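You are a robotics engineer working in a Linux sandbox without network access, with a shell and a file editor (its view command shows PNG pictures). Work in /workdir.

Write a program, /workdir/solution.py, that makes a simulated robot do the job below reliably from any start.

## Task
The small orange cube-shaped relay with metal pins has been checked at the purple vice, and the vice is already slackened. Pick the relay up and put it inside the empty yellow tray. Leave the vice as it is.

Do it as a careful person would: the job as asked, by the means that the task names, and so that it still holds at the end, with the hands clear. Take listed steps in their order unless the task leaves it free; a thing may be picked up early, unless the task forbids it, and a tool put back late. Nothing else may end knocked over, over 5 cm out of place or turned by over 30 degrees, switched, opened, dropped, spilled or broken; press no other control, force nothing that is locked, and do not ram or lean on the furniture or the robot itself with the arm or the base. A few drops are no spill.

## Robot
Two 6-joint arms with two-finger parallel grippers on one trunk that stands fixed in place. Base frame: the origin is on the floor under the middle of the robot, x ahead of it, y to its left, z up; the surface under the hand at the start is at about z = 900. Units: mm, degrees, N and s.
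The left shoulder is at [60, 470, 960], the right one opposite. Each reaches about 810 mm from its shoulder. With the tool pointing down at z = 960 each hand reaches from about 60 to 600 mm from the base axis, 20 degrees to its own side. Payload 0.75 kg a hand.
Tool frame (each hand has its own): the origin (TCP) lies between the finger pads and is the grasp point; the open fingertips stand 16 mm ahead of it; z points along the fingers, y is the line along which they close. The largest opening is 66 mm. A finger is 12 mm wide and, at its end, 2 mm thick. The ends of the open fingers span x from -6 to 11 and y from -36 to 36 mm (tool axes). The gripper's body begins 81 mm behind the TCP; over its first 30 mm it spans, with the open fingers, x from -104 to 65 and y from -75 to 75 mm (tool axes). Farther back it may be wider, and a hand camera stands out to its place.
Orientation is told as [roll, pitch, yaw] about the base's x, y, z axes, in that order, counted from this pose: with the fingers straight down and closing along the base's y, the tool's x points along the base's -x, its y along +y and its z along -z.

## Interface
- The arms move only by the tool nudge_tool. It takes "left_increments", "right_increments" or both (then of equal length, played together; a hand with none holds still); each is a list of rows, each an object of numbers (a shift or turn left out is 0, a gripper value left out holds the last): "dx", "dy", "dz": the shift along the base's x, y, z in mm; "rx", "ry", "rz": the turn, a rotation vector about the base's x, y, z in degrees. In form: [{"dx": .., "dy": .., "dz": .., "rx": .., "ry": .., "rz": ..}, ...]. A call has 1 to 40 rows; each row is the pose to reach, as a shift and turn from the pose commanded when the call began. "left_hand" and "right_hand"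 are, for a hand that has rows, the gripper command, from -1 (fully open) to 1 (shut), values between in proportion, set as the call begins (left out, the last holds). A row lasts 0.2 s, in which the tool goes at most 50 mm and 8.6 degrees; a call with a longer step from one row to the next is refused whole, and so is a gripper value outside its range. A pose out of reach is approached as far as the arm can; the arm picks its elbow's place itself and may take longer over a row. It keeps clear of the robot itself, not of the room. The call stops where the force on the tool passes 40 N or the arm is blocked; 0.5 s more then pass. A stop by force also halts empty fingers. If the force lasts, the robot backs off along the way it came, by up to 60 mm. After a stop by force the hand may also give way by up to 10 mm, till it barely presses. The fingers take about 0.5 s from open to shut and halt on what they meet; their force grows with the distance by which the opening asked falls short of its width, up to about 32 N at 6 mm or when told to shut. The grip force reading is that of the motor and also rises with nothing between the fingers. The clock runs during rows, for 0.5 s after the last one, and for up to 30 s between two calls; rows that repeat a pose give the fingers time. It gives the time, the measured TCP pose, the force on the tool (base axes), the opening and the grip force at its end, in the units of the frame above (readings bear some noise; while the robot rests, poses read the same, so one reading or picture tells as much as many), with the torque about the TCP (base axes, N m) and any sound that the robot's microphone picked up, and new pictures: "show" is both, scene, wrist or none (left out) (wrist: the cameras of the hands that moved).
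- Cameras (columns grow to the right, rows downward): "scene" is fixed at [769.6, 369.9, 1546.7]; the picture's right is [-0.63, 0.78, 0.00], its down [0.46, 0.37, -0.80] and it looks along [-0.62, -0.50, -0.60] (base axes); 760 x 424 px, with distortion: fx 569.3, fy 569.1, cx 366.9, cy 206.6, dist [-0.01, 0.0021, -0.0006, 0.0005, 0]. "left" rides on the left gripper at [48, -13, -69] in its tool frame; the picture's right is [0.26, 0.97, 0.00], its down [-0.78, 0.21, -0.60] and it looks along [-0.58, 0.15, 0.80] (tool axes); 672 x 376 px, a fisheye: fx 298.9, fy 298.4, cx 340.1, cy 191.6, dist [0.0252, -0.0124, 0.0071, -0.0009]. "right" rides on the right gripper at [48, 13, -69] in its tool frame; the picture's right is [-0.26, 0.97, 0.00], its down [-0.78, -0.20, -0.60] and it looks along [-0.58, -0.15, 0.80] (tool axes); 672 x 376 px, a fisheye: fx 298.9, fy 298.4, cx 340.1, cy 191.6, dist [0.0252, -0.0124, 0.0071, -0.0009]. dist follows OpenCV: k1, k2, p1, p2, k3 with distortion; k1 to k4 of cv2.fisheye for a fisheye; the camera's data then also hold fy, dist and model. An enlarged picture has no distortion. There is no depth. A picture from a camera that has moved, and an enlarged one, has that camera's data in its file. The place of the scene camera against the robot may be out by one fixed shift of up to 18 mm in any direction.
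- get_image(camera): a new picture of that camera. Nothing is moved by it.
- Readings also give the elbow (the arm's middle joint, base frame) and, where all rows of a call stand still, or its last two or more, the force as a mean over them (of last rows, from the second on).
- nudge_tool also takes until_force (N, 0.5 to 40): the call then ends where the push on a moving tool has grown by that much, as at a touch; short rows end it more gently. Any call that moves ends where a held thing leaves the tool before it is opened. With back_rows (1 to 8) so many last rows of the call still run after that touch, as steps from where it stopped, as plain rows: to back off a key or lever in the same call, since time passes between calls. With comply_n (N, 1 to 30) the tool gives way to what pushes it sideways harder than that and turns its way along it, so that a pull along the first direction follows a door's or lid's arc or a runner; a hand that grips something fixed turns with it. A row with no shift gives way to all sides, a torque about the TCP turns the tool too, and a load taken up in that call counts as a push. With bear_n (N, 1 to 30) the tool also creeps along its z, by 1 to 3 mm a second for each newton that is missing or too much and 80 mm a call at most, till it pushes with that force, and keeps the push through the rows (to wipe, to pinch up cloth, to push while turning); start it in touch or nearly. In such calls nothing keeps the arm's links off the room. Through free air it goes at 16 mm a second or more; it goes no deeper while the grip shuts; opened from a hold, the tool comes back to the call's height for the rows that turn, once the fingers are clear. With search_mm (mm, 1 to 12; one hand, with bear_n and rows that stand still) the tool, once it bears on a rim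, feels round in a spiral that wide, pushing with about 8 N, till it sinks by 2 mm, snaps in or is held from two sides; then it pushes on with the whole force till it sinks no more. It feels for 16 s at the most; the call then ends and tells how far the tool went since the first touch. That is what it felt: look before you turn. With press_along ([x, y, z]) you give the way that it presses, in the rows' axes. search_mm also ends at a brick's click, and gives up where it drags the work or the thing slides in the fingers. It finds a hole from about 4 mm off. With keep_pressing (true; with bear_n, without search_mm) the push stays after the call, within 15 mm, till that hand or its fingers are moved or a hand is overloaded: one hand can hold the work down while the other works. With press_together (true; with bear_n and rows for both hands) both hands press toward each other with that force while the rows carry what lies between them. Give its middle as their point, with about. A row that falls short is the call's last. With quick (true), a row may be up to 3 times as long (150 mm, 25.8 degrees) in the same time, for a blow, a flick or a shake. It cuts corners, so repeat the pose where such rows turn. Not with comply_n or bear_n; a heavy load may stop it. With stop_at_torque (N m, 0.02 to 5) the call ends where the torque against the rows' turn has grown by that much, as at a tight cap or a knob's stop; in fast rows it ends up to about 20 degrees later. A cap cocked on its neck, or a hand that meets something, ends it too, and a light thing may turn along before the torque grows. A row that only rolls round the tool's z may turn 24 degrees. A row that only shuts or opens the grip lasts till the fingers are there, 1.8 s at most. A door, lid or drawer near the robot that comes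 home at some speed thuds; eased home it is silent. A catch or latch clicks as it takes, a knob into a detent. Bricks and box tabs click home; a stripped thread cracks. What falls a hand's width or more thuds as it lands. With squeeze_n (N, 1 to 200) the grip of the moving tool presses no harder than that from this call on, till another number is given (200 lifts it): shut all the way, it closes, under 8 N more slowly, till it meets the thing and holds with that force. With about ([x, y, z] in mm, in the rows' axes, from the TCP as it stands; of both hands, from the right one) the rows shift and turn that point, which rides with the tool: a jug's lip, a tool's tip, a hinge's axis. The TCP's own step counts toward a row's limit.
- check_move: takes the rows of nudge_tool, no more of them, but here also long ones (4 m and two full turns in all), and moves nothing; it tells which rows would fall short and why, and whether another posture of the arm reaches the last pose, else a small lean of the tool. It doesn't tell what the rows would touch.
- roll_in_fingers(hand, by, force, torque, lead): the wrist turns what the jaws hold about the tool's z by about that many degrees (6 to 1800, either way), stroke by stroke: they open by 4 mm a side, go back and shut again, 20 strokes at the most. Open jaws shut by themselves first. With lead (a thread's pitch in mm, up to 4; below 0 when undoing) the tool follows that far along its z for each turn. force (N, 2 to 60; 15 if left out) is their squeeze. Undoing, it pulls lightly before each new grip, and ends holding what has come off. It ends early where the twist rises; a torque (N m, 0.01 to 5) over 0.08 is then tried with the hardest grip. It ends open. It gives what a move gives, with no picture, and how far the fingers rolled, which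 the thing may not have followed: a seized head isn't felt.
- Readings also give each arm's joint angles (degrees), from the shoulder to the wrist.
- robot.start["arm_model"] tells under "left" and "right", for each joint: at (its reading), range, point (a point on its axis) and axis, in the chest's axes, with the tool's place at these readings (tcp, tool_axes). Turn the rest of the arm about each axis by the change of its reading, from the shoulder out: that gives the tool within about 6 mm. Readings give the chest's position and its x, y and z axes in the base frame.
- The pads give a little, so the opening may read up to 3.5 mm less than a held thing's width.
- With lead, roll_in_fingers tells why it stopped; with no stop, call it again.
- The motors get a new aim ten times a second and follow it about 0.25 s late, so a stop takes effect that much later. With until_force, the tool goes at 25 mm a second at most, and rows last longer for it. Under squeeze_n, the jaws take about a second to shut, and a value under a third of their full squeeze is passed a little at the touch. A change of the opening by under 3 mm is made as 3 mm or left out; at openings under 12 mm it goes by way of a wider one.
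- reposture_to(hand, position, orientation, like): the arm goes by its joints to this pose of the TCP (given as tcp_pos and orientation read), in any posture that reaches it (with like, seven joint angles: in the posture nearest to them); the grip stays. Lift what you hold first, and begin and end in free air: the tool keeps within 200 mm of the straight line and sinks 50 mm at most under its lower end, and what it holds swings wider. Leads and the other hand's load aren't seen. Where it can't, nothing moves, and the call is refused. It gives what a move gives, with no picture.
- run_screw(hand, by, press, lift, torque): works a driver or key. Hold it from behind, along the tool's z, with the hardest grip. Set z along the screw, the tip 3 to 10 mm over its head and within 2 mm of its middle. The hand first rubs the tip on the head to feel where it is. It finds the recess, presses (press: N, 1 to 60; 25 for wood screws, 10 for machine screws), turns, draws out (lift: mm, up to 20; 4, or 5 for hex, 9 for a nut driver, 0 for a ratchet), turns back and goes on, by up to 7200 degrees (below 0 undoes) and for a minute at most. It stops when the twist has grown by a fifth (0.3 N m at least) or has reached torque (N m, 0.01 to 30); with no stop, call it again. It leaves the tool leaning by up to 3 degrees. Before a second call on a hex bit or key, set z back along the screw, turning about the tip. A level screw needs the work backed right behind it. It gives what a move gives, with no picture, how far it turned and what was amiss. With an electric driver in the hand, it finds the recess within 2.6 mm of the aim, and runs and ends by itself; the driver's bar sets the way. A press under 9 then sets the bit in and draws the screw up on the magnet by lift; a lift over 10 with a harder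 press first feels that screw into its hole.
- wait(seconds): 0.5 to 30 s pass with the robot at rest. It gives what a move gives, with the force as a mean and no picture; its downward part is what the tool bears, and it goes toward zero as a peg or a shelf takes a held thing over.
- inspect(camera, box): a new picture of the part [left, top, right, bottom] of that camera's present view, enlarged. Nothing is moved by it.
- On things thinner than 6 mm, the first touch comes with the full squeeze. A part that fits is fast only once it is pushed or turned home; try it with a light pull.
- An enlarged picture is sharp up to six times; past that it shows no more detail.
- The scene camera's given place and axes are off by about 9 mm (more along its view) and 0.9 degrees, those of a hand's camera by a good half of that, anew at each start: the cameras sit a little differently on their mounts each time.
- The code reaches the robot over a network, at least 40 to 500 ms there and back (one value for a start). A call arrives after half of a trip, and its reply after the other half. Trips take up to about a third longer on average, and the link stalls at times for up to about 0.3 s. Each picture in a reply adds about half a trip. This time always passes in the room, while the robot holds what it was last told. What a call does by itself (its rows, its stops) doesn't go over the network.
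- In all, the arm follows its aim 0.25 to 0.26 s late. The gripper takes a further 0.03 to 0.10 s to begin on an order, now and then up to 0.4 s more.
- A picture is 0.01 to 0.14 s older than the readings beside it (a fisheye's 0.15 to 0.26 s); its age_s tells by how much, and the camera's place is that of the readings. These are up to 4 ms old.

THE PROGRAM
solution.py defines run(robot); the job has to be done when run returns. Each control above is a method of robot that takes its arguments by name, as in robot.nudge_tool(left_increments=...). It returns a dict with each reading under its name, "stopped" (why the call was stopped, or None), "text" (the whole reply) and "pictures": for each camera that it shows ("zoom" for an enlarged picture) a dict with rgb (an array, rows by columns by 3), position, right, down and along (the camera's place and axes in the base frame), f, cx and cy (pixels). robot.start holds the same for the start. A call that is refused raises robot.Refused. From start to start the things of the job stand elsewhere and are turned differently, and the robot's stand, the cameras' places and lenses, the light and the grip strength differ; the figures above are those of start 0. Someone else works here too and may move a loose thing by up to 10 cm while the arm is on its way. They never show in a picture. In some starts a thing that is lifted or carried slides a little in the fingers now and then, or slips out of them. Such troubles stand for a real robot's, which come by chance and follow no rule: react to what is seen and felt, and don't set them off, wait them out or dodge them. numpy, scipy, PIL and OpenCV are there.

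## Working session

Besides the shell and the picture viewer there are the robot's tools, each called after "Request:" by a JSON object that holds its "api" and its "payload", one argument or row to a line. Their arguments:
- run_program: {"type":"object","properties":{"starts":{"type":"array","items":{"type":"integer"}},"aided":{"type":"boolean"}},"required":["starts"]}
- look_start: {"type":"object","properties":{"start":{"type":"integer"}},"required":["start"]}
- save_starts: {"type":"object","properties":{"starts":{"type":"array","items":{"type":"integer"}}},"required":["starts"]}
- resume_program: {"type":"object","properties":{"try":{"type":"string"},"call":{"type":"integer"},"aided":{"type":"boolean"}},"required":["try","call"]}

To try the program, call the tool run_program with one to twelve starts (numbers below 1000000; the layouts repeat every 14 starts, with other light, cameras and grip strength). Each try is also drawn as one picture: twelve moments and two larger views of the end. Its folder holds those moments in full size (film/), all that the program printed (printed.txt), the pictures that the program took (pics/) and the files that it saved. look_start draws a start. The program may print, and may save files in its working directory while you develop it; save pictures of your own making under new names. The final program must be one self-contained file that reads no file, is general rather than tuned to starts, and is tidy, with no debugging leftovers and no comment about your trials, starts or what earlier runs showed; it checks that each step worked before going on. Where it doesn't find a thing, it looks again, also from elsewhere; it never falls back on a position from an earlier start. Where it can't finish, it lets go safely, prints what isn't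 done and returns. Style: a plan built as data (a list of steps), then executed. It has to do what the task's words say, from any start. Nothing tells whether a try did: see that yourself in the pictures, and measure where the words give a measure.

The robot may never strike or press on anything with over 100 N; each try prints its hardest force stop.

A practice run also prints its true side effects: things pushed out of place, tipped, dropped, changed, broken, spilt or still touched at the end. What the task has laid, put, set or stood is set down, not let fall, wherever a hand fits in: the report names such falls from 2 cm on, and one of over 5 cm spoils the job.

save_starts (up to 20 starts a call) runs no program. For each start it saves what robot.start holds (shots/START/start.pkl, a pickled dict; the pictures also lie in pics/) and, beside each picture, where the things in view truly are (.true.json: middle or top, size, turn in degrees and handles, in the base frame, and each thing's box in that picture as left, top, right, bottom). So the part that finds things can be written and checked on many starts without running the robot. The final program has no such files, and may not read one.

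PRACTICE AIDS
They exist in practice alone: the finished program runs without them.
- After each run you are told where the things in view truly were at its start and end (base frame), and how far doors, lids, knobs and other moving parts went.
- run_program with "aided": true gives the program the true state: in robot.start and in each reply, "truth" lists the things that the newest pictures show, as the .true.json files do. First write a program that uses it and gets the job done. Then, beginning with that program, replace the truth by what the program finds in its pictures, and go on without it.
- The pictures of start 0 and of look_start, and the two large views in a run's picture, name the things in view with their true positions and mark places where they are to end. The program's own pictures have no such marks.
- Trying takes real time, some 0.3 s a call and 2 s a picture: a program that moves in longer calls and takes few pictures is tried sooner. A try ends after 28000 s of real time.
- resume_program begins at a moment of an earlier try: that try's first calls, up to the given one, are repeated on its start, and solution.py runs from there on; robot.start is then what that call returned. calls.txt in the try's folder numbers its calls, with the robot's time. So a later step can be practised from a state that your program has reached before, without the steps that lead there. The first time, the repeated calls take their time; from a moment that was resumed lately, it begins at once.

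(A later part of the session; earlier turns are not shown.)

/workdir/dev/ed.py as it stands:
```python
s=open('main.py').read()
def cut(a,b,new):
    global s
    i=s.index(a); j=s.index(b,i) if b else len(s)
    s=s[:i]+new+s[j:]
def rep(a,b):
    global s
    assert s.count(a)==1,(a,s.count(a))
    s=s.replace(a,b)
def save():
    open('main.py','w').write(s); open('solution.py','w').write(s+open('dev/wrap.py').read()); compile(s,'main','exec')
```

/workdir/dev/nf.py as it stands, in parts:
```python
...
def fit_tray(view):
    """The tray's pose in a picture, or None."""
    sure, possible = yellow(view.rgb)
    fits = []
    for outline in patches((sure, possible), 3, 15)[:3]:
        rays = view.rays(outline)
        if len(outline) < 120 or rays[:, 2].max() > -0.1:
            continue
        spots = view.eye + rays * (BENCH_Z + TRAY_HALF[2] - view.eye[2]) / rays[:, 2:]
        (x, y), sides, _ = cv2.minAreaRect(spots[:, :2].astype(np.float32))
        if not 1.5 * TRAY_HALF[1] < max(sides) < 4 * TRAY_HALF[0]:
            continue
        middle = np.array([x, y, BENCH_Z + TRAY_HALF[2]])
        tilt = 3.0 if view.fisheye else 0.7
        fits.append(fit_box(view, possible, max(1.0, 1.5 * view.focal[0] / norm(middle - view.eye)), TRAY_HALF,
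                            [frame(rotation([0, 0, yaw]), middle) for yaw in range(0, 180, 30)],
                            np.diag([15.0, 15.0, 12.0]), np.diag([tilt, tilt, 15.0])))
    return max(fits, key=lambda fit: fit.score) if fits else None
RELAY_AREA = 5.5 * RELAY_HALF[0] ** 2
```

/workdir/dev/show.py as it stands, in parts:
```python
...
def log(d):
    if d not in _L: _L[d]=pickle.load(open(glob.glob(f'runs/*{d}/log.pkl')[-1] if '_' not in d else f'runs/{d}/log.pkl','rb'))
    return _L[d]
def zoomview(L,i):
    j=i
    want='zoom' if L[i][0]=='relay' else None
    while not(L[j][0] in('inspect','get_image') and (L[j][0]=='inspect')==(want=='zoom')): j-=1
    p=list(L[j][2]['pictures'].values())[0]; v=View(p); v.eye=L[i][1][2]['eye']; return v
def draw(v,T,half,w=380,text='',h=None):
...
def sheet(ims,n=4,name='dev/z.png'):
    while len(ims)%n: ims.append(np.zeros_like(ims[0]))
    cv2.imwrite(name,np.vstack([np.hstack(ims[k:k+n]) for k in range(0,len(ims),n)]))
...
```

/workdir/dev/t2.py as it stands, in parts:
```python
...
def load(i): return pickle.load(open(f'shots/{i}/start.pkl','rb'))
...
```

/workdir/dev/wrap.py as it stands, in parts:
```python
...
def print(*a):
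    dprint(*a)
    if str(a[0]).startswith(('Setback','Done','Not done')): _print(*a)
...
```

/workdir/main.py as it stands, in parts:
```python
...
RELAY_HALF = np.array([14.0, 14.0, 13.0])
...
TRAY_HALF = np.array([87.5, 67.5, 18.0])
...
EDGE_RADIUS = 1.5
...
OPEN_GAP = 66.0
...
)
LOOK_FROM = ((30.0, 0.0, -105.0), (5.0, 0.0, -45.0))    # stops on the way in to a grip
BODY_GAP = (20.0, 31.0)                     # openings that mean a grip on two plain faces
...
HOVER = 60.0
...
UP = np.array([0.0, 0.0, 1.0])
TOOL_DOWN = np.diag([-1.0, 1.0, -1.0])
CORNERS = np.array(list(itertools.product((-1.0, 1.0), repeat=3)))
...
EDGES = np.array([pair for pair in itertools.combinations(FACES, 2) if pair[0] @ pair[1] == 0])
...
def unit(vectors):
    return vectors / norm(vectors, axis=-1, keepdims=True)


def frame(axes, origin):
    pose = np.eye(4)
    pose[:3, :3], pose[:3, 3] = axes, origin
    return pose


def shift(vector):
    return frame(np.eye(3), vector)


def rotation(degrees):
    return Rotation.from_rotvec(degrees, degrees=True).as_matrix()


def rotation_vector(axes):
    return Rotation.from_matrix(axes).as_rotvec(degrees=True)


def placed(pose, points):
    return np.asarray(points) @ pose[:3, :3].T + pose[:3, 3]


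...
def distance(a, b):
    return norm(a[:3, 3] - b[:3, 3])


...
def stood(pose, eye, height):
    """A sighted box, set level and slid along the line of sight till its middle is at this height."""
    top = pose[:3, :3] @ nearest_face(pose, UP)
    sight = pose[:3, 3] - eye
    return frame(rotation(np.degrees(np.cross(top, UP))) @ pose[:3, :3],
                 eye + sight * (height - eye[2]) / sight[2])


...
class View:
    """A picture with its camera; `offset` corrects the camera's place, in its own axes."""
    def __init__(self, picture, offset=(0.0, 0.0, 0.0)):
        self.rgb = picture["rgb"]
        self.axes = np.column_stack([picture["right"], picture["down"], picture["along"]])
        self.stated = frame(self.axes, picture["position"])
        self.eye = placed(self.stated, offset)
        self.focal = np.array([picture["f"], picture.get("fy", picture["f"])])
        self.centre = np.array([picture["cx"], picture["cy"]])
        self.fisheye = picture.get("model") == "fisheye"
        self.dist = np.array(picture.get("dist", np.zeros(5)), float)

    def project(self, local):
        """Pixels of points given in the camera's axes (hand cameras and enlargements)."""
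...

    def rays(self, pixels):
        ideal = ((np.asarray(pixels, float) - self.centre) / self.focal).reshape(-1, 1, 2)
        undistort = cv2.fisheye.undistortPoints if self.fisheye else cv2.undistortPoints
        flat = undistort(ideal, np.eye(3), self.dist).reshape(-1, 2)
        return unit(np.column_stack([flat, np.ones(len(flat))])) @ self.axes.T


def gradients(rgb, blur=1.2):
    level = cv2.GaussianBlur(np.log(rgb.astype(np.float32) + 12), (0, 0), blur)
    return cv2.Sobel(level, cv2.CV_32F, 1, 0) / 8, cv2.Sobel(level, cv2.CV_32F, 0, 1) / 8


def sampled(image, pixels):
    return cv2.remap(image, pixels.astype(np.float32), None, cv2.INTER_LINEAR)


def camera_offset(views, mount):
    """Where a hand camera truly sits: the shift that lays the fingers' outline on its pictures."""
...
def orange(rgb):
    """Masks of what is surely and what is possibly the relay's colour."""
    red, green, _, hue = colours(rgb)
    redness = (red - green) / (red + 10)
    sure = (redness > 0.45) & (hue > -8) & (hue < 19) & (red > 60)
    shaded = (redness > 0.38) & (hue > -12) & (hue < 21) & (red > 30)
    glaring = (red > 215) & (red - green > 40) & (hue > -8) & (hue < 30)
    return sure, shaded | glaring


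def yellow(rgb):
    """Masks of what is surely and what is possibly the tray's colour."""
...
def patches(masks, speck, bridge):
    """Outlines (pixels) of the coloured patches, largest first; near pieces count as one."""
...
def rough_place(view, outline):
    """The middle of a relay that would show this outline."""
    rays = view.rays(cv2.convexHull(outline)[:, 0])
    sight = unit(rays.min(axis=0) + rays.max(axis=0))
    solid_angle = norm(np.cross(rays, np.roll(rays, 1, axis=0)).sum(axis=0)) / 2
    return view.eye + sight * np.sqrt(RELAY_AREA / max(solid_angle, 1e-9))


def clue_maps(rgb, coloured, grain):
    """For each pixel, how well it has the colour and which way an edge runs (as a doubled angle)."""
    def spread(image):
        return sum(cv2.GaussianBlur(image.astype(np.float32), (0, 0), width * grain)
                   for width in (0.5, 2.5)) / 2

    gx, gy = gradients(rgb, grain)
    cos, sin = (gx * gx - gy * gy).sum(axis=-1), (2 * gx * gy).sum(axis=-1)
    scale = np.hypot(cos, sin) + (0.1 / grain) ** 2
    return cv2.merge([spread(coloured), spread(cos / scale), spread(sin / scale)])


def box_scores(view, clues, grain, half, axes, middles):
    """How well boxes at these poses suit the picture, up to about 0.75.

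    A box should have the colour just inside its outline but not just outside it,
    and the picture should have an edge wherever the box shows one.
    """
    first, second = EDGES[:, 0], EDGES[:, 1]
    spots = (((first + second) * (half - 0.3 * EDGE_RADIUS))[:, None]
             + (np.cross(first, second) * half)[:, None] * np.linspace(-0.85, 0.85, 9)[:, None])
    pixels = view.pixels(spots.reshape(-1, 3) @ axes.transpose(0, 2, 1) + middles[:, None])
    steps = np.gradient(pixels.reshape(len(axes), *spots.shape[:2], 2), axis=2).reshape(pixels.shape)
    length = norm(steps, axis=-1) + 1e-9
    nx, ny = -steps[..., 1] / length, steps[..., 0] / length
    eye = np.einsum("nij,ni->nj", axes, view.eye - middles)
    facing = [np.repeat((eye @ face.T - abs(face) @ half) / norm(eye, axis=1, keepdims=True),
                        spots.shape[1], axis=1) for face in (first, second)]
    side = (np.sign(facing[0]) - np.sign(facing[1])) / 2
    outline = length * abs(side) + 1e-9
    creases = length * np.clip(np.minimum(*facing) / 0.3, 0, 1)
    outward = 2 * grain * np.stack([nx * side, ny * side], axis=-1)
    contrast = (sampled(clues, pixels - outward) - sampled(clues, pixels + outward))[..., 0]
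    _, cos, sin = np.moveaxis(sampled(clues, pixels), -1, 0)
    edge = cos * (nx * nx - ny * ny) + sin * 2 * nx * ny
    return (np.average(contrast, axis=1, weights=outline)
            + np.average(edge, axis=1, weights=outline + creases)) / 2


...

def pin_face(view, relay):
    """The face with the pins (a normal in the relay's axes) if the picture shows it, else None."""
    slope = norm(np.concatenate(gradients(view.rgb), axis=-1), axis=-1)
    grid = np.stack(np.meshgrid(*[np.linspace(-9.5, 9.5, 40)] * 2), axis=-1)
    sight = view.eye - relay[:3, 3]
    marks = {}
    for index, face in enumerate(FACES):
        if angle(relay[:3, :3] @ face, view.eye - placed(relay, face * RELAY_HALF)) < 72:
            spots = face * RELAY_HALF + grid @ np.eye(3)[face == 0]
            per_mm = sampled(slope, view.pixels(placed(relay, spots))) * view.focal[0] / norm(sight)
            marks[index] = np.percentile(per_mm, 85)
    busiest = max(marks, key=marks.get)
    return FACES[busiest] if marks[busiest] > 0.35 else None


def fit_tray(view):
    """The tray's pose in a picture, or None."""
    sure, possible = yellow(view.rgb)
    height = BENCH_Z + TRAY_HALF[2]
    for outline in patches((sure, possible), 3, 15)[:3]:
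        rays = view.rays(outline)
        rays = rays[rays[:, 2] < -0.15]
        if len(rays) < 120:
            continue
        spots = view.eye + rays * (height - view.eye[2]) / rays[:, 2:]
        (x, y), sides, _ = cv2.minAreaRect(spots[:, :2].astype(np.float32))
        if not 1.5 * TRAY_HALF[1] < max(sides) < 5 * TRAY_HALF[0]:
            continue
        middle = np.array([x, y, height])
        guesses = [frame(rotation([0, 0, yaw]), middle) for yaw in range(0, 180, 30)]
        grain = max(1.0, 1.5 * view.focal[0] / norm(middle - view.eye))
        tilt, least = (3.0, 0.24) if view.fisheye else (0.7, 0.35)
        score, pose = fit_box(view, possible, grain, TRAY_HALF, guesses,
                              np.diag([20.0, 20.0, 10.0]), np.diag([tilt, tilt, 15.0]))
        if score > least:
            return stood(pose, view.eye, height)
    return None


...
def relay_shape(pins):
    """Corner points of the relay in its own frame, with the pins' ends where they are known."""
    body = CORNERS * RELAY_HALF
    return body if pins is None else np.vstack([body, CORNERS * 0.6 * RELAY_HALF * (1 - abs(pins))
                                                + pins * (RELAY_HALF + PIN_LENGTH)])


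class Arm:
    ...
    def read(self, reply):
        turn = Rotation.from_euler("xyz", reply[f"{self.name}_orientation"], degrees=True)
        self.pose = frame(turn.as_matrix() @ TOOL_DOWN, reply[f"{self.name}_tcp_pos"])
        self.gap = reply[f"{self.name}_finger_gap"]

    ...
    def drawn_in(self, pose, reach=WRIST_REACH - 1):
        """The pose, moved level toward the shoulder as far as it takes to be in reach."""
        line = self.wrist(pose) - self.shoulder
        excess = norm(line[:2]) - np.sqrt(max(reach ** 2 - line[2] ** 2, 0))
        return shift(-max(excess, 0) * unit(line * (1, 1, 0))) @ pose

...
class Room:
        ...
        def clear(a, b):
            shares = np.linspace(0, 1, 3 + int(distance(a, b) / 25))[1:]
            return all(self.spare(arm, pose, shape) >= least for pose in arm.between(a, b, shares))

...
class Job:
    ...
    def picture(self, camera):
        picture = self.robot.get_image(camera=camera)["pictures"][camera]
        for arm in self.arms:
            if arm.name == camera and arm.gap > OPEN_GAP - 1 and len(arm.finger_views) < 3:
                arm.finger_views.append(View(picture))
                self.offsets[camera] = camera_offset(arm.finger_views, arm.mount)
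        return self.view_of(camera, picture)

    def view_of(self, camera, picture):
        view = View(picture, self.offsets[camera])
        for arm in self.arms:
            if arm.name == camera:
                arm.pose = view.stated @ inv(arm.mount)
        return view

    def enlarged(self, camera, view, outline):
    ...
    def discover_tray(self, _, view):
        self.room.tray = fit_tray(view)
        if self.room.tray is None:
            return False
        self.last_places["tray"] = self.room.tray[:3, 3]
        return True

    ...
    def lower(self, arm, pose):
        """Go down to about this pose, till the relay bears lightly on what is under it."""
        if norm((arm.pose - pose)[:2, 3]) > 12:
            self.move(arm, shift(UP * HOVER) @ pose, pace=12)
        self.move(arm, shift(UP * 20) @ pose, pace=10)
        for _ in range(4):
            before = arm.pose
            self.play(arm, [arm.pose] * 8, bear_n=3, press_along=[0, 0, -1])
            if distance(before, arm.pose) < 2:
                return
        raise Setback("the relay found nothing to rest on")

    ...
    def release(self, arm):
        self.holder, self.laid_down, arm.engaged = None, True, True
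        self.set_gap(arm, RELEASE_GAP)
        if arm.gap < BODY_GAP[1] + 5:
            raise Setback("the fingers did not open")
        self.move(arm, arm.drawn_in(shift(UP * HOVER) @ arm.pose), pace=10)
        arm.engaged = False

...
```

View /workdir/dev/z.png

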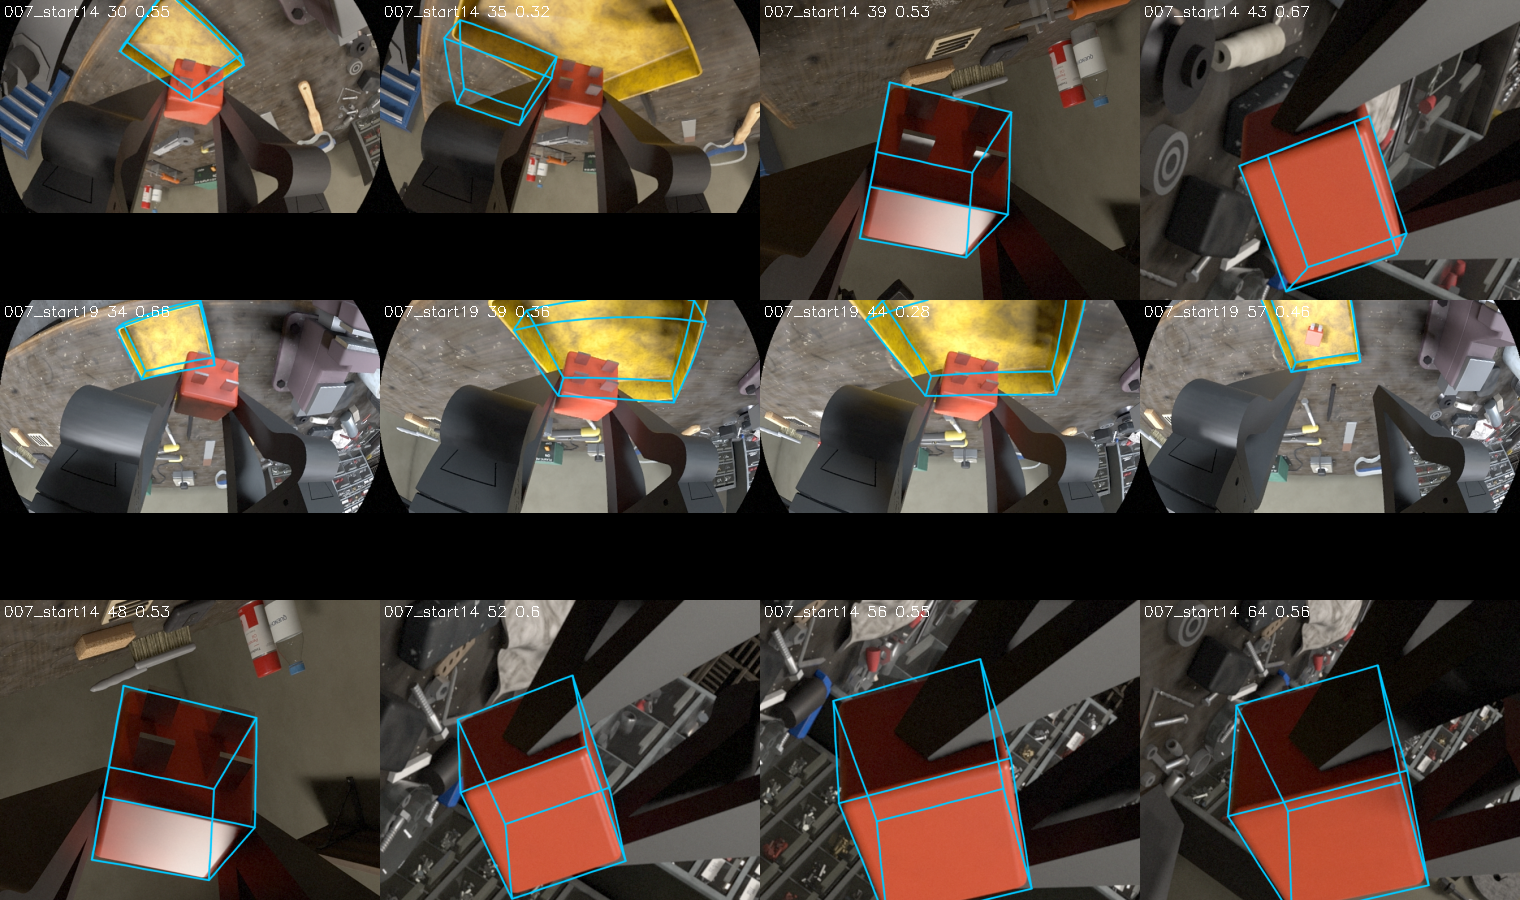

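```bash
cd /workdir && python3 - <<'E'
exec(open('dev/ed.py').read())
cut("def box_scores","def pin_face",'''def box_evidence(view, clues, grain, half, axes, middles):
    """How well boxes at these poses suit the picture (0 to about 0.75), and over how many pixels.

    A box should have the colour just inside its outline but not just outside it,
    and the picture should have an edge wherever the box shows one.
    """
    first, second = EDGES[:, 0], EDGES[:, 1]
    spots = (((first + second) * (half - 0.3 * EDGE_RADIUS))[:, None]
             + (np.cross(first, second) * half)[:, None] * np.linspace(-0.9, 0.9, 10)[:, None])
    pixels = view.pixels(spots.reshape(-1, 3) @ axes.transpose(0, 2, 1) + middles[:, None])
    steps = np.gradient(pixels.reshape(len(axes), *spots.shape[:2], 2), axis=2).reshape(pixels.shape)
    length = norm(steps, axis=-1) + 1e-9
    nx, ny = -steps[..., 1] / length, steps[..., 0] / length
    length *= ((pixels > 2 * grain) & (pixels < np.array(clues.shape[1::-1]) - 2 * grain)).all(axis=-1)
    eye = np.einsum("nij,ni->nj", axes, view.eye - middles)
    facing = [np.repeat((eye @ face.T - abs(face) @ half) / norm(eye, axis=1, keepdims=True),
                        spots.shape[1], axis=1) for face in (first, second)]
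    side = (np.sign(facing[0]) - np.sign(facing[1])) / 2
    outline = length * abs(side)
    shown = outline + length * np.clip(np.minimum(*facing) / 0.3, 0, 1)
    outward = 2 * grain * np.stack([nx * side, ny * side], axis=-1)
    contrast = (sampled(clues, pixels - outward) - sampled(clues, pixels + outward))[..., 0]
    _, cos, sin = np.moveaxis(sampled(clues, pixels), -1, 0)
    edge = cos * (nx * nx - ny * ny) + sin * 2 * nx * ny
    extent = (outline + shown).sum(axis=1) + 1e-9
    return (contrast * outline + edge * shown).sum(axis=1) / extent, extent / 2


def fit_box(view, coloured, grain, half, guesses, shifts, turns):
    """Agreement and pose of the box that suits the picture best, narrowed down from random trials.

    `grain` is the blur of an edge in mm; the rows of `shifts` and `turns` tell how
    far a guess may well be off.
    """
    scale = view.focal[0] / norm(guesses[0][:3, 3] - view.eye)
    grain = max(grain * scale, 1.0)
    clues = clue_maps(view.rgb, coloured, grain)
    random = np.random.default_rng(0)
    fits = []
    for guess in guesses:
        mean, spread = np.zeros(6), np.eye(6)
        for count in [1200] + [250] * 22:
            trials = random.multivariate_normal(mean, spread, count)
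            axes = rotation(trials[:, 3:] @ turns) @ guess[:3, :3]
            middles = guess[:3, 3] + trials[:, :3] @ shifts
            agreement, extent = box_evidence(view, clues, grain, half, axes, middles)
            merit = (agreement - 0.2) * extent / (9 * half[0] * scale) - 0.008 * (trials ** 2).sum(axis=1)
            best = np.argsort(-merit)[:25]
            moves = trials[best] - mean
            mean, spread = trials[best].mean(axis=0), 0.3 * spread + 0.7 * moves.T @ moves / len(best)
        fits.append((merit[best[0]], agreement[best[0]], frame(axes[best[0]], middles[best[0]])))
    return max(fits, key=lambda fit: fit[0])[1:]


def fit_relay(view, expected=None):
    """The relay's pose in an enlarged picture, or None."""
    sure, possible = orange(view.rgb)
    outlines = patches((sure, possible), 5, 5)
    if not outlines:
        return None
    sight = rough_place(view, outlines[0]) - view.eye
    if expected is None:
        guesses = [frame(rotation([0, 0, yaw]), view.eye + share * sight)
                   for share in (1.0, 0.8) for yaw in (0, 30, -30)]
        turns, least = np.diag([6.0, 6.0, 15.0]), 0.5
    else:
        sights = (unit(sight) * norm(expected[:3, 3] - view.eye), sight, 0.8 * sight)
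        guesses = [frame(expected[:3, :3], view.eye + line) for line in sights] + [expected]
        turns, least = np.diag([6.0, 6.0, 6.0]), 0.42
    agreement, pose = fit_box(view, possible | (view.rgb[..., 0] > 245), 0.4, RELAY_HALF, guesses,
                              5 * np.eye(3) + 0.1 * np.outer(unit(sight), sight), turns)
    return pose if agreement > least else None


''')
cut("        grain = max(1.0, 1.5","            return stood(pose",'''        tilt = 3.0 if view.fisheye else 0.7
        agreement, pose = fit_box(view, possible, 1.5, TRAY_HALF, guesses,
                                  np.diag([35.0, 35.0, 8.0]), np.diag([tilt, tilt, 15.0]))
        if agreement > 0.35:
''')
rep("(hue < 21) & (red > 30)","(hue < 21) & (red > 18)")
save()
E
cat > dev/t3.py <<'E'
import sys,time,json
sys.path.insert(0,'dev')
import show
from show import *
last=[]
fb=show.fit_box
def spy(*a):
    f=fb(*a); last.append(f); return f
show.fit_box=spy
def truth(i,name):
    for t in json.load(open(f'shots/{i%14}/pics/000_scene.true.json'))['things']:
        if t['name']==name: return t
kind=sys.argv[1]; ims=[]
for d in sys.argv[2:]:
    L=log(d); n=int(d.split('start')[1]); print('\n'+d,end=': ')
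    for i,e in enumerate(L):
        if e[0]!=kind: continue
        v=zoomview(L,i); last.clear()
        if kind=='tray':
            T=show.fit_tray(v); t=truth(n,'yellow parts tray'); b=max(last,key=lambda f:f[0]) if last else (0,None)
            print(i,f'{b[0]:.2f}',None if T is None else ((T[:2,3]-t['centre'][:2]).round().astype(int).tolist(),int(b[1][2,3]),round((np.degrees(np.arctan2(T[1,1],T[0,1]))-t['yaw']+90)%180-90)),end=' | ')
            ims.append(draw(v,b[1],TRAY_HALF,w=300,h=170,text=f'{n} {i} {b[0]:.2f}'))
        else:
            ex=e[1][0][0]
            if ex is not None and ex.shape==(3,3): ex=frame(ex,(e[2] if e[2] is not None else L[i-4][2] if False else np.eye(4))[:3,3]) if e[2] is not None else None
            T=show.fit_relay(v,ex); b=last[0] if last else (0,None)
            print(i,f'{b[0]:.2f}',end=' ')
            if ex is not None and last: print(f'{distance(ex,b[1]):.0f}mm {norm(rotation_vector(b[1][:3,:3]@ex[:3,:3].T)):.0f}d',end='')
            print(' | ',end='')
            ims.append(draw(v,b[1],RELAY_HALF,w=150,text=f'{n} {i} {b[0]:.2f}'))
sheet(ims,5 if kind=='tray' else 10)
E
python3 dev/t3.py tray 006_start2 007_start12 007_start14 007_start17 007_start19; cp dev/z.png dev/z2.png; time python3 dev/t3.py relay 007_start12 007_start14 007_start17 007_start19
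```

```text
006_start2: 4 0.69 ([17, 18], 920, 0) | 34 0.70 ([0, 24], 907, -2) | 39 0.50 ([3, 15], 912, -2) | 47 0.76 ([1, 25], 907, -2) | 
007_start12: 4 0.73 ([-12, -16], 924, 1) | 47 0.45 ([-1, 5], 919, 0) | 52 0.45 ([-1, 2], 917, 0) | 63 0.67 ([0, 5], 919, 0) | 
007_start14: 4 0.77 ([-3, -2], 921, 1) | 30 0.59 ([-1, -6], 922, 0) | 35 0.30 None | 73 0.42 ([-97, -26], 906, 5) | 78 0.50 ([1, -5], 915, 3) | 90 0.73 ([1, -8], 915, 2) | 
007_start17: 4 0.70 ([-19, 5], 926, 0) | 66 0.55 ([-19, -9], 912, 0) | 71 0.51 ([-8, -10], 912, 1) | 83 0.68 ([-20, -10], 911, 1) | 
007_start19: 4 0.71 ([-20, 3], 919, 0) | 34 0.48 ([7, -13], 921, 3) | 39 0.56 ([-4, -4], 916, 6) | 44 0.56 ([-2, -5], 917, 6) | 57 0.74 ([-6, -23], 923, 1) | 
007_start12: 2 0.64  | 9 0.68 28mm 4d | 13 0.63 6mm 1d | 17 0.63 3mm 1d | 22 0.58 3mm 2d | 26 0.63 1mm 3d | 30 0.50 14mm 3d | 34 0.49 13mm 1d | 38 0.53 12mm 2d | 46 0.62 1mm 3d | 51 0.60 0mm 3d | 62 0.55  | 
007_start14: 2 0.69  | 8 0.64 8mm 1d | 12 0.65 5mm 1d | 16 0.64 1mm 1d | 20 0.60 1mm 1d | 25 0.60 2mm 1d | 29 0.68 4mm 2d | 34 0.60 0mm 1d | 39 0.55 3mm 3d | 43 0.62 13mm 4d | 48 0.52 3mm 2d | 52 0.60 13mm 5d | 56 0.58 12mm 5d | 60 0.59 12mm 4d | 64 0.58 11mm 4d | 72 0.67 3mm 3d | 77 0.65 1mm 1d | 89 0.55  | 
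007_start17: 2 0.67  | 8 0.66 17mm 3d | 12 0.61 3mm 1d | 16 0.62 1mm 1d | 20 0.63 4mm 3d | 24 0.65 1mm 3d | 28 0.64 1mm 1d | 33 0.59 3mm 4d | 37 0.56 1mm 1d | 41 0.52 7mm 5d | 45 0.51 12mm 5d | 49 0.51 10mm 6d | 53 0.51 12mm 6d | 57 0.51 12mm 3d | 65 0.62 2mm 1d | 70 0.62 0mm 2d | 82 0.57  | 
007_start19: 2 0.70  | 8 0.64 33mm 6d | 12 0.64 6mm 2d | 16 0.65 1mm 2d | 20 0.62 2mm 1d | 24 0.60 1mm 1d | 29 0.62 1mm 3d | 33 0.57 0mm 1d | 38 0.64 0mm 1d | 43 0.66 1mm 2d | 56 0.56  | 
real	0m38.023s
user	0m38.325s
sys	0m1.173s
```

View /workdir/dev/z.png

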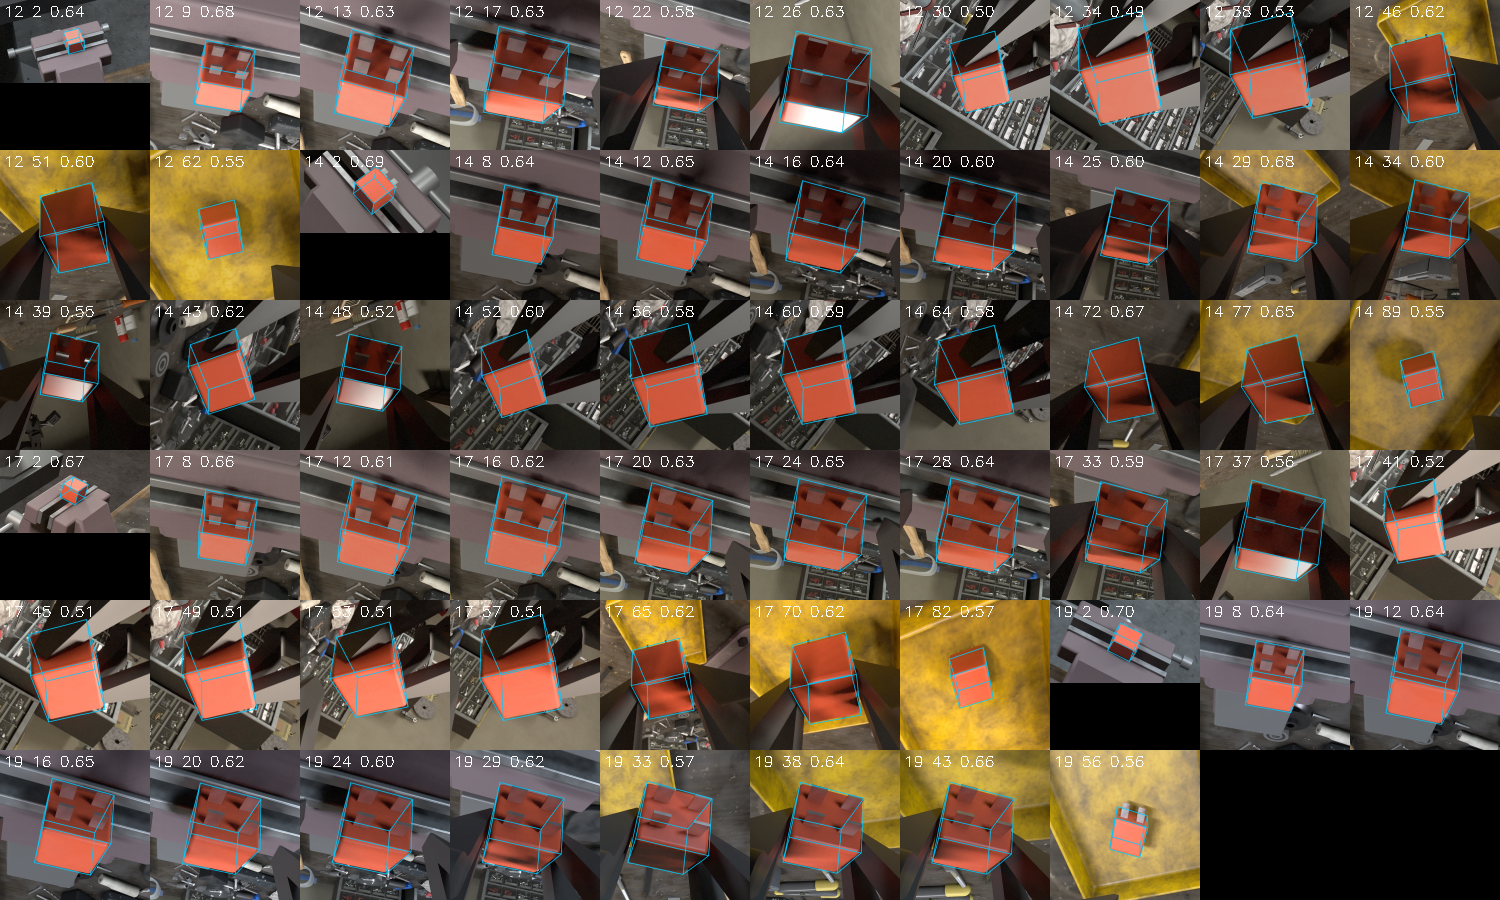

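View /workdir/dev/z2.png

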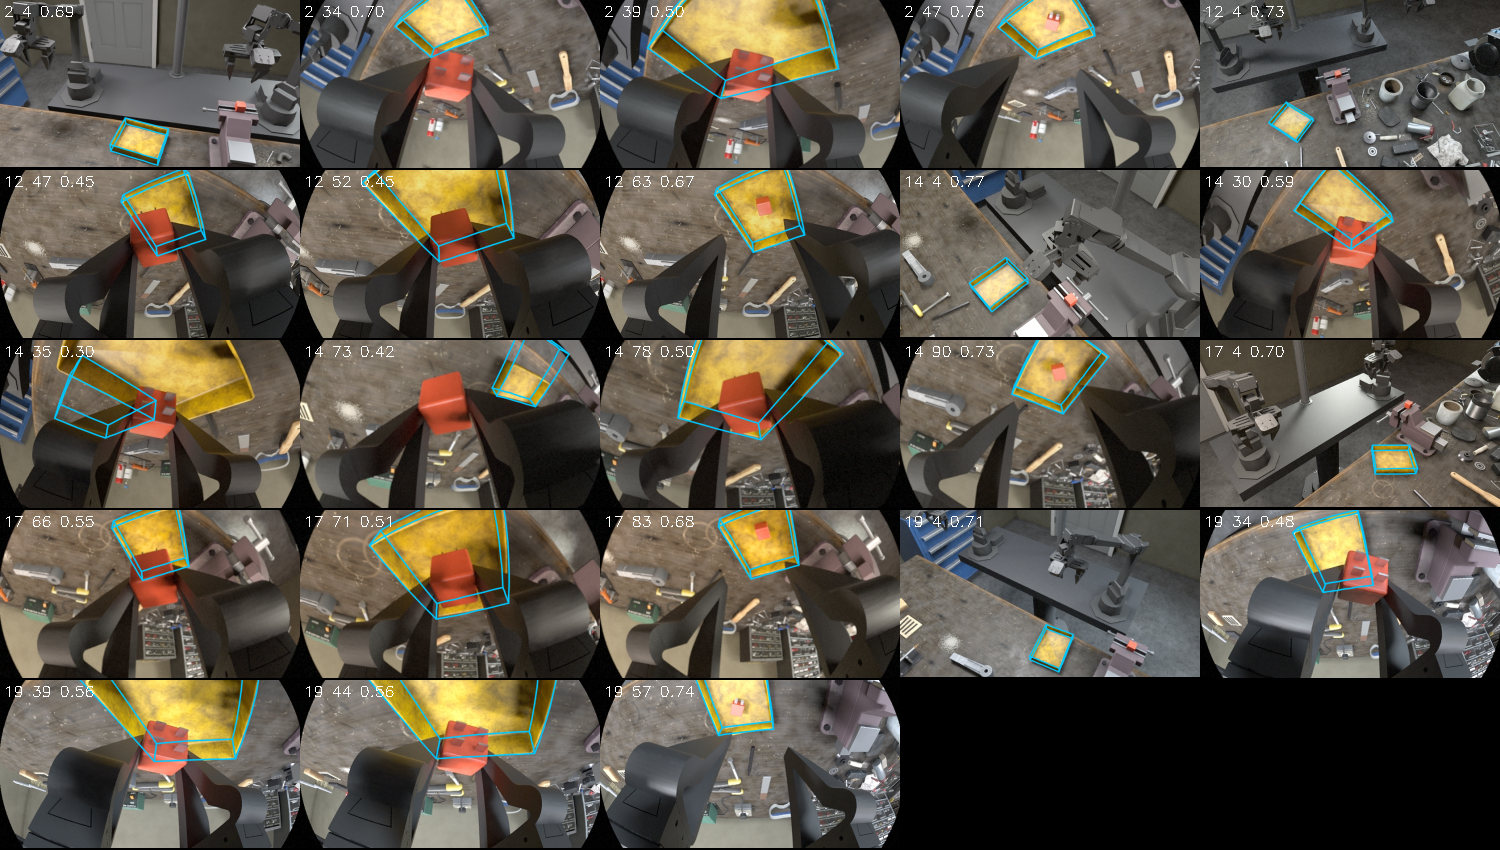

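```bash
cd /workdir && python3 - <<'E'
import sys
sys.path.insert(0,'dev')
from show import *
ims=[]
for d,i in (('007_start14',35),('007_start14',73),('007_start12',47)):
    v=zoomview(log(d),i); s,p=yellow(v.rgb); im=v.rgb[:,:,::-1].copy(); im[p]=(im[p]*.5+(128,0,0)).astype(np.uint8); im[s]=(0,200,0); ims.append(cv2.resize(im,None,fx=.7,fy=.7))
cv2.imwrite('dev/z.png',np.hstack(ims))
E
```

```text
(no output)
```

View /workdir/dev/z.png

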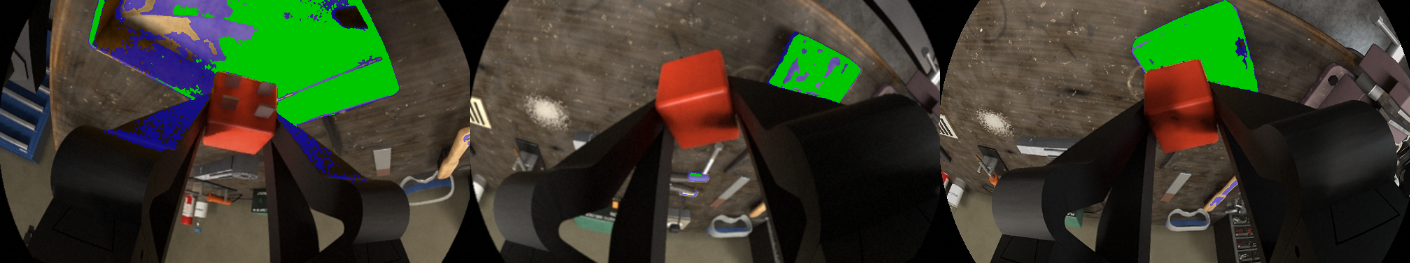

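```bash
cd /workdir && python3 - <<'E'
exec(open('dev/ed.py').read())
rep('''        self.dist = np.array(picture.get("dist", np.zeros(5)), float)
''','''        self.dist = np.array(picture.get("dist", np.zeros(5)), float)
        self.open = np.ones(self.rgb.shape[:2], np.uint8)       # 0 where the hand blocks the view
''')
rep('''    def rays(self, pixels):''','''    def block(self, points):
        """Mark what lies behind the hull of these points as hidden."""
        hull = cv2.convexHull(self.pixels(points).astype(np.int32))
        cv2.fillConvexPoly(self.open, hull, 0)
        cv2.polylines(self.open, [hull], True, 0, 8)

    def rays(self, pixels):''')
cut("def clue_maps","def box_evidence",'''def clue_maps(view, coloured, grain):
    """For each pixel: its share of the colour, its edge (as a doubled angle), whether it counts."""
    def spread(image):
        return sum(cv2.GaussianBlur(image.astype(np.float32), (0, 0), width * grain)
                   for width in (0.5, 2.5)) / 2

    gx, gy = gradients(view.rgb, grain)
    cos, sin = (gx * gx - gy * gy).sum(axis=-1), (2 * gx * gy).sum(axis=-1)
    scale = np.hypot(cos, sin) + (0.1 / grain) ** 2
    counts = cv2.erode(view.open, np.ones((int(4 * grain),) * 2), borderValue=0)
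    return cv2.merge([spread(coloured), spread(cos / scale), spread(sin / scale), counts.astype(np.float32)])


''')
rep('''    length *= ((pixels > 2 * grain) & (pixels < np.array(clues.shape[1::-1]) - 2 * grain)).all(axis=-1)
''','''    _, cos, sin, counts = np.moveaxis(sampled(clues, pixels), -1, 0)
''')
rep('''    _, cos, sin = np.moveaxis(sampled(clues, pixels), -1, 0)
''','')
rep('''    outline = length * abs(side)
    shown = outline + length * np.clip''','''    outline = counts * length * abs(side)
    shown = outline + counts * length * np.clip''')
rep("clue_maps(view.rgb, coloured, grain)","clue_maps(view, coloured, grain)")
rep('''def fit_tray(view):
    """The tray's pose in a picture, or None."""''','''def fit_tray(view, expected=None):
    """The tray's pose in a picture, or None."""''')
rep("patches((sure, possible), 3, 15)[:3]","patches((sure, possible & (view.open > 0)), 3, 15)[:3]")
rep('''        tilt = 3.0 if''','''        if expected is not None and norm(expected[:3, 3] - middle) < 2 * TRAY_HALF[0]:
            guesses.append(expected)
        tilt = 3.0 if''')
rep("self.room.tray = fit_tray(view)","self.room.tray = fit_tray(view, self.room.tray)")
rep('''LOOK_FROM = (''','''FINGER_HULL = (                             # of the shut +y finger, as far as the camera sees it
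    (9, 0, 17), (9, 3, 17), (-3, 0, 17), (19, 24, -35), (24, 24, -45), (22, 52, -52), (-22, 0, -40),
    (-30, 50, -60), (-30, 0, -110), (20, 60, -80))
LOOK_FROM = (''')
rep('''        picture = self.robot.get_image(camera=camera)["pictures"][camera]
        for arm in self.arms:
            if arm.name == camera and arm.gap > OPEN_GAP - 1 and len(arm.finger_views) < 3:
                arm.finger_views.append(View(picture))
                self.offsets[camera] = camera_offset(arm.finger_views, arm.mount)
        return self.view_of(camera, picture)
''','''        picture = self.robot.get_image(camera=camera)["pictures"][camera]
        if camera == "scene":
            return View(picture)
        arm = self.arms[camera == "right"]
        if arm.gap > OPEN_GAP - 1 and len(arm.finger_views) < 3:
            arm.finger_views.append(View(picture))
            self.offsets[camera] = camera_offset(arm.finger_views, arm.mount)
        view = self.view_of(camera, picture)
        for side in (-1, 1):
            view.block(placed(arm.pose, np.add(FINGER_HULL, (0, arm.gap / 2, 0)) * (1, side, 1)))
        if arm is self.holder:
            view.block(placed(arm.pose @ inv(self.grip), relay_shape(self.pins)))
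        return view
''')
save()
s=open('dev/t3.py').read()
s=s.replace("T=show.fit_tray(v);","prep(v,L,i); T=show.fit_tray(v);")
s=s.replace("kind=sys.argv[1]",'''def prep(v,L,i):
    if not v.fisheye: return
    j=i
    while L[j][0]!='get_image': j-=1
    cam=L[j][1]['camera']
    while L[j][0]!='nudge_tool': j-=1
    r=L[j][2]; gap=r[cam+'_finger_gap']; pose=frame(Rotation.from_euler('xyz',r[cam+'_orientation'],degrees=True).as_matrix()@TOOL_DOWN,r[cam+'_tcp_pos'])
    for side in(-1,1): v.block(placed(pose,np.add(FINGER_HULL,(0,gap/2,0))*(1,side,1)))
    if gap<32 and L[i-1][0]=='relay' and L[i-1][2] is not None: v.block(placed(L[i-1][2],CORNERS*RELAY_HALF))
kind=sys.argv[1]''')
s=s.replace("ims.append(draw(v,b[1],TRAY_HALF","v.rgb=v.rgb.copy(); v.rgb[v.open==0,2]=120; ims.append(draw(v,b[1],TRAY_HALF")
open('dev/t3.py','w').write(s)
E
python3 dev/t3.py tray 006_start2 007_start12 007_start14 007_start17 007_start19
```

```text
006_start2: 4 0.69 ([17, 18], 920, 0) | 34 0.72 ([0, 24], 907, -1) | 39 0.67 ([3, 16], 911, -2) | 47 0.76 ([1, 25], 908, -1) | 
007_start12: 4 0.73 ([-12, -16], 924, 1) | 47 0.75 ([-1, 5], 920, 0) | 52 0.76 ([-2, 2], 918, 0) | 63 0.76 ([0, 5], 919, 0) | 
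007_start14: 4 0.77 ([-3, -2], 921, 1) | 30 0.77 ([-1, -6], 921, 0) | 35 0.74 ([1, -6], 922, -1) | 73 0.73 ([-7, -12], 912, 2) | 78 0.74 ([-1, -6], 914, 2) | 90 0.75 ([1, -8], 916, 2) | 
007_start17: 4 0.70 ([-19, 5], 926, 0) | 66 0.73 ([-16, -6], 915, 0) | 71 0.75 ([-9, -10], 912, 2) | 83 0.73 ([-19, -10], 911, 0) | 
007_start19: 4 0.71 ([-20, 3], 919, 0) | 34 0.77 ([6, -13], 920, 3) | 39 0.76 ([-4, -3], 916, 6) | 44 0.77 ([-3, -7], 917, 6) | 57 0.77 ([0, -21], 920, 2) | 
```

View /workdir/dev/z.png

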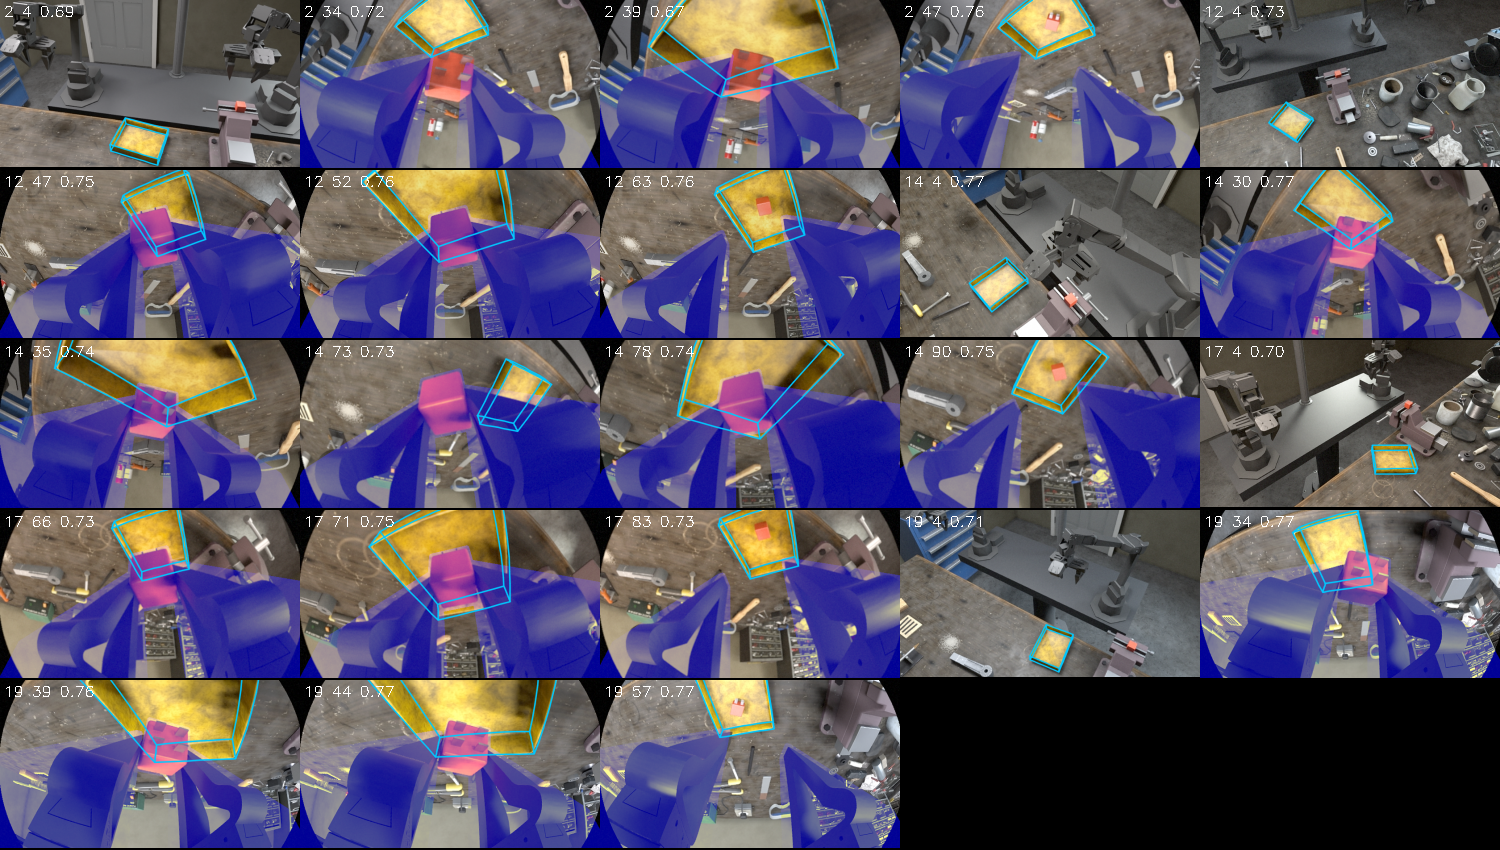

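```bash
cd /workdir && python3 - <<'E'
exec(open('dev/ed.py').read())
rep("if agreement > 0.35:","if agreement > 0.48:")
rep("[arm.pose] * 8, bear_n","[arm.pose] * 11, bear_n")
rep("arm.drawn_in(shift(UP * HOVER) @ arm.pose), pace=10)","arm.drawn_in(shift(UP * (HOVER + 20)) @ arm.pose), pace=10)")
save()
E
```

```text
(no output)
```

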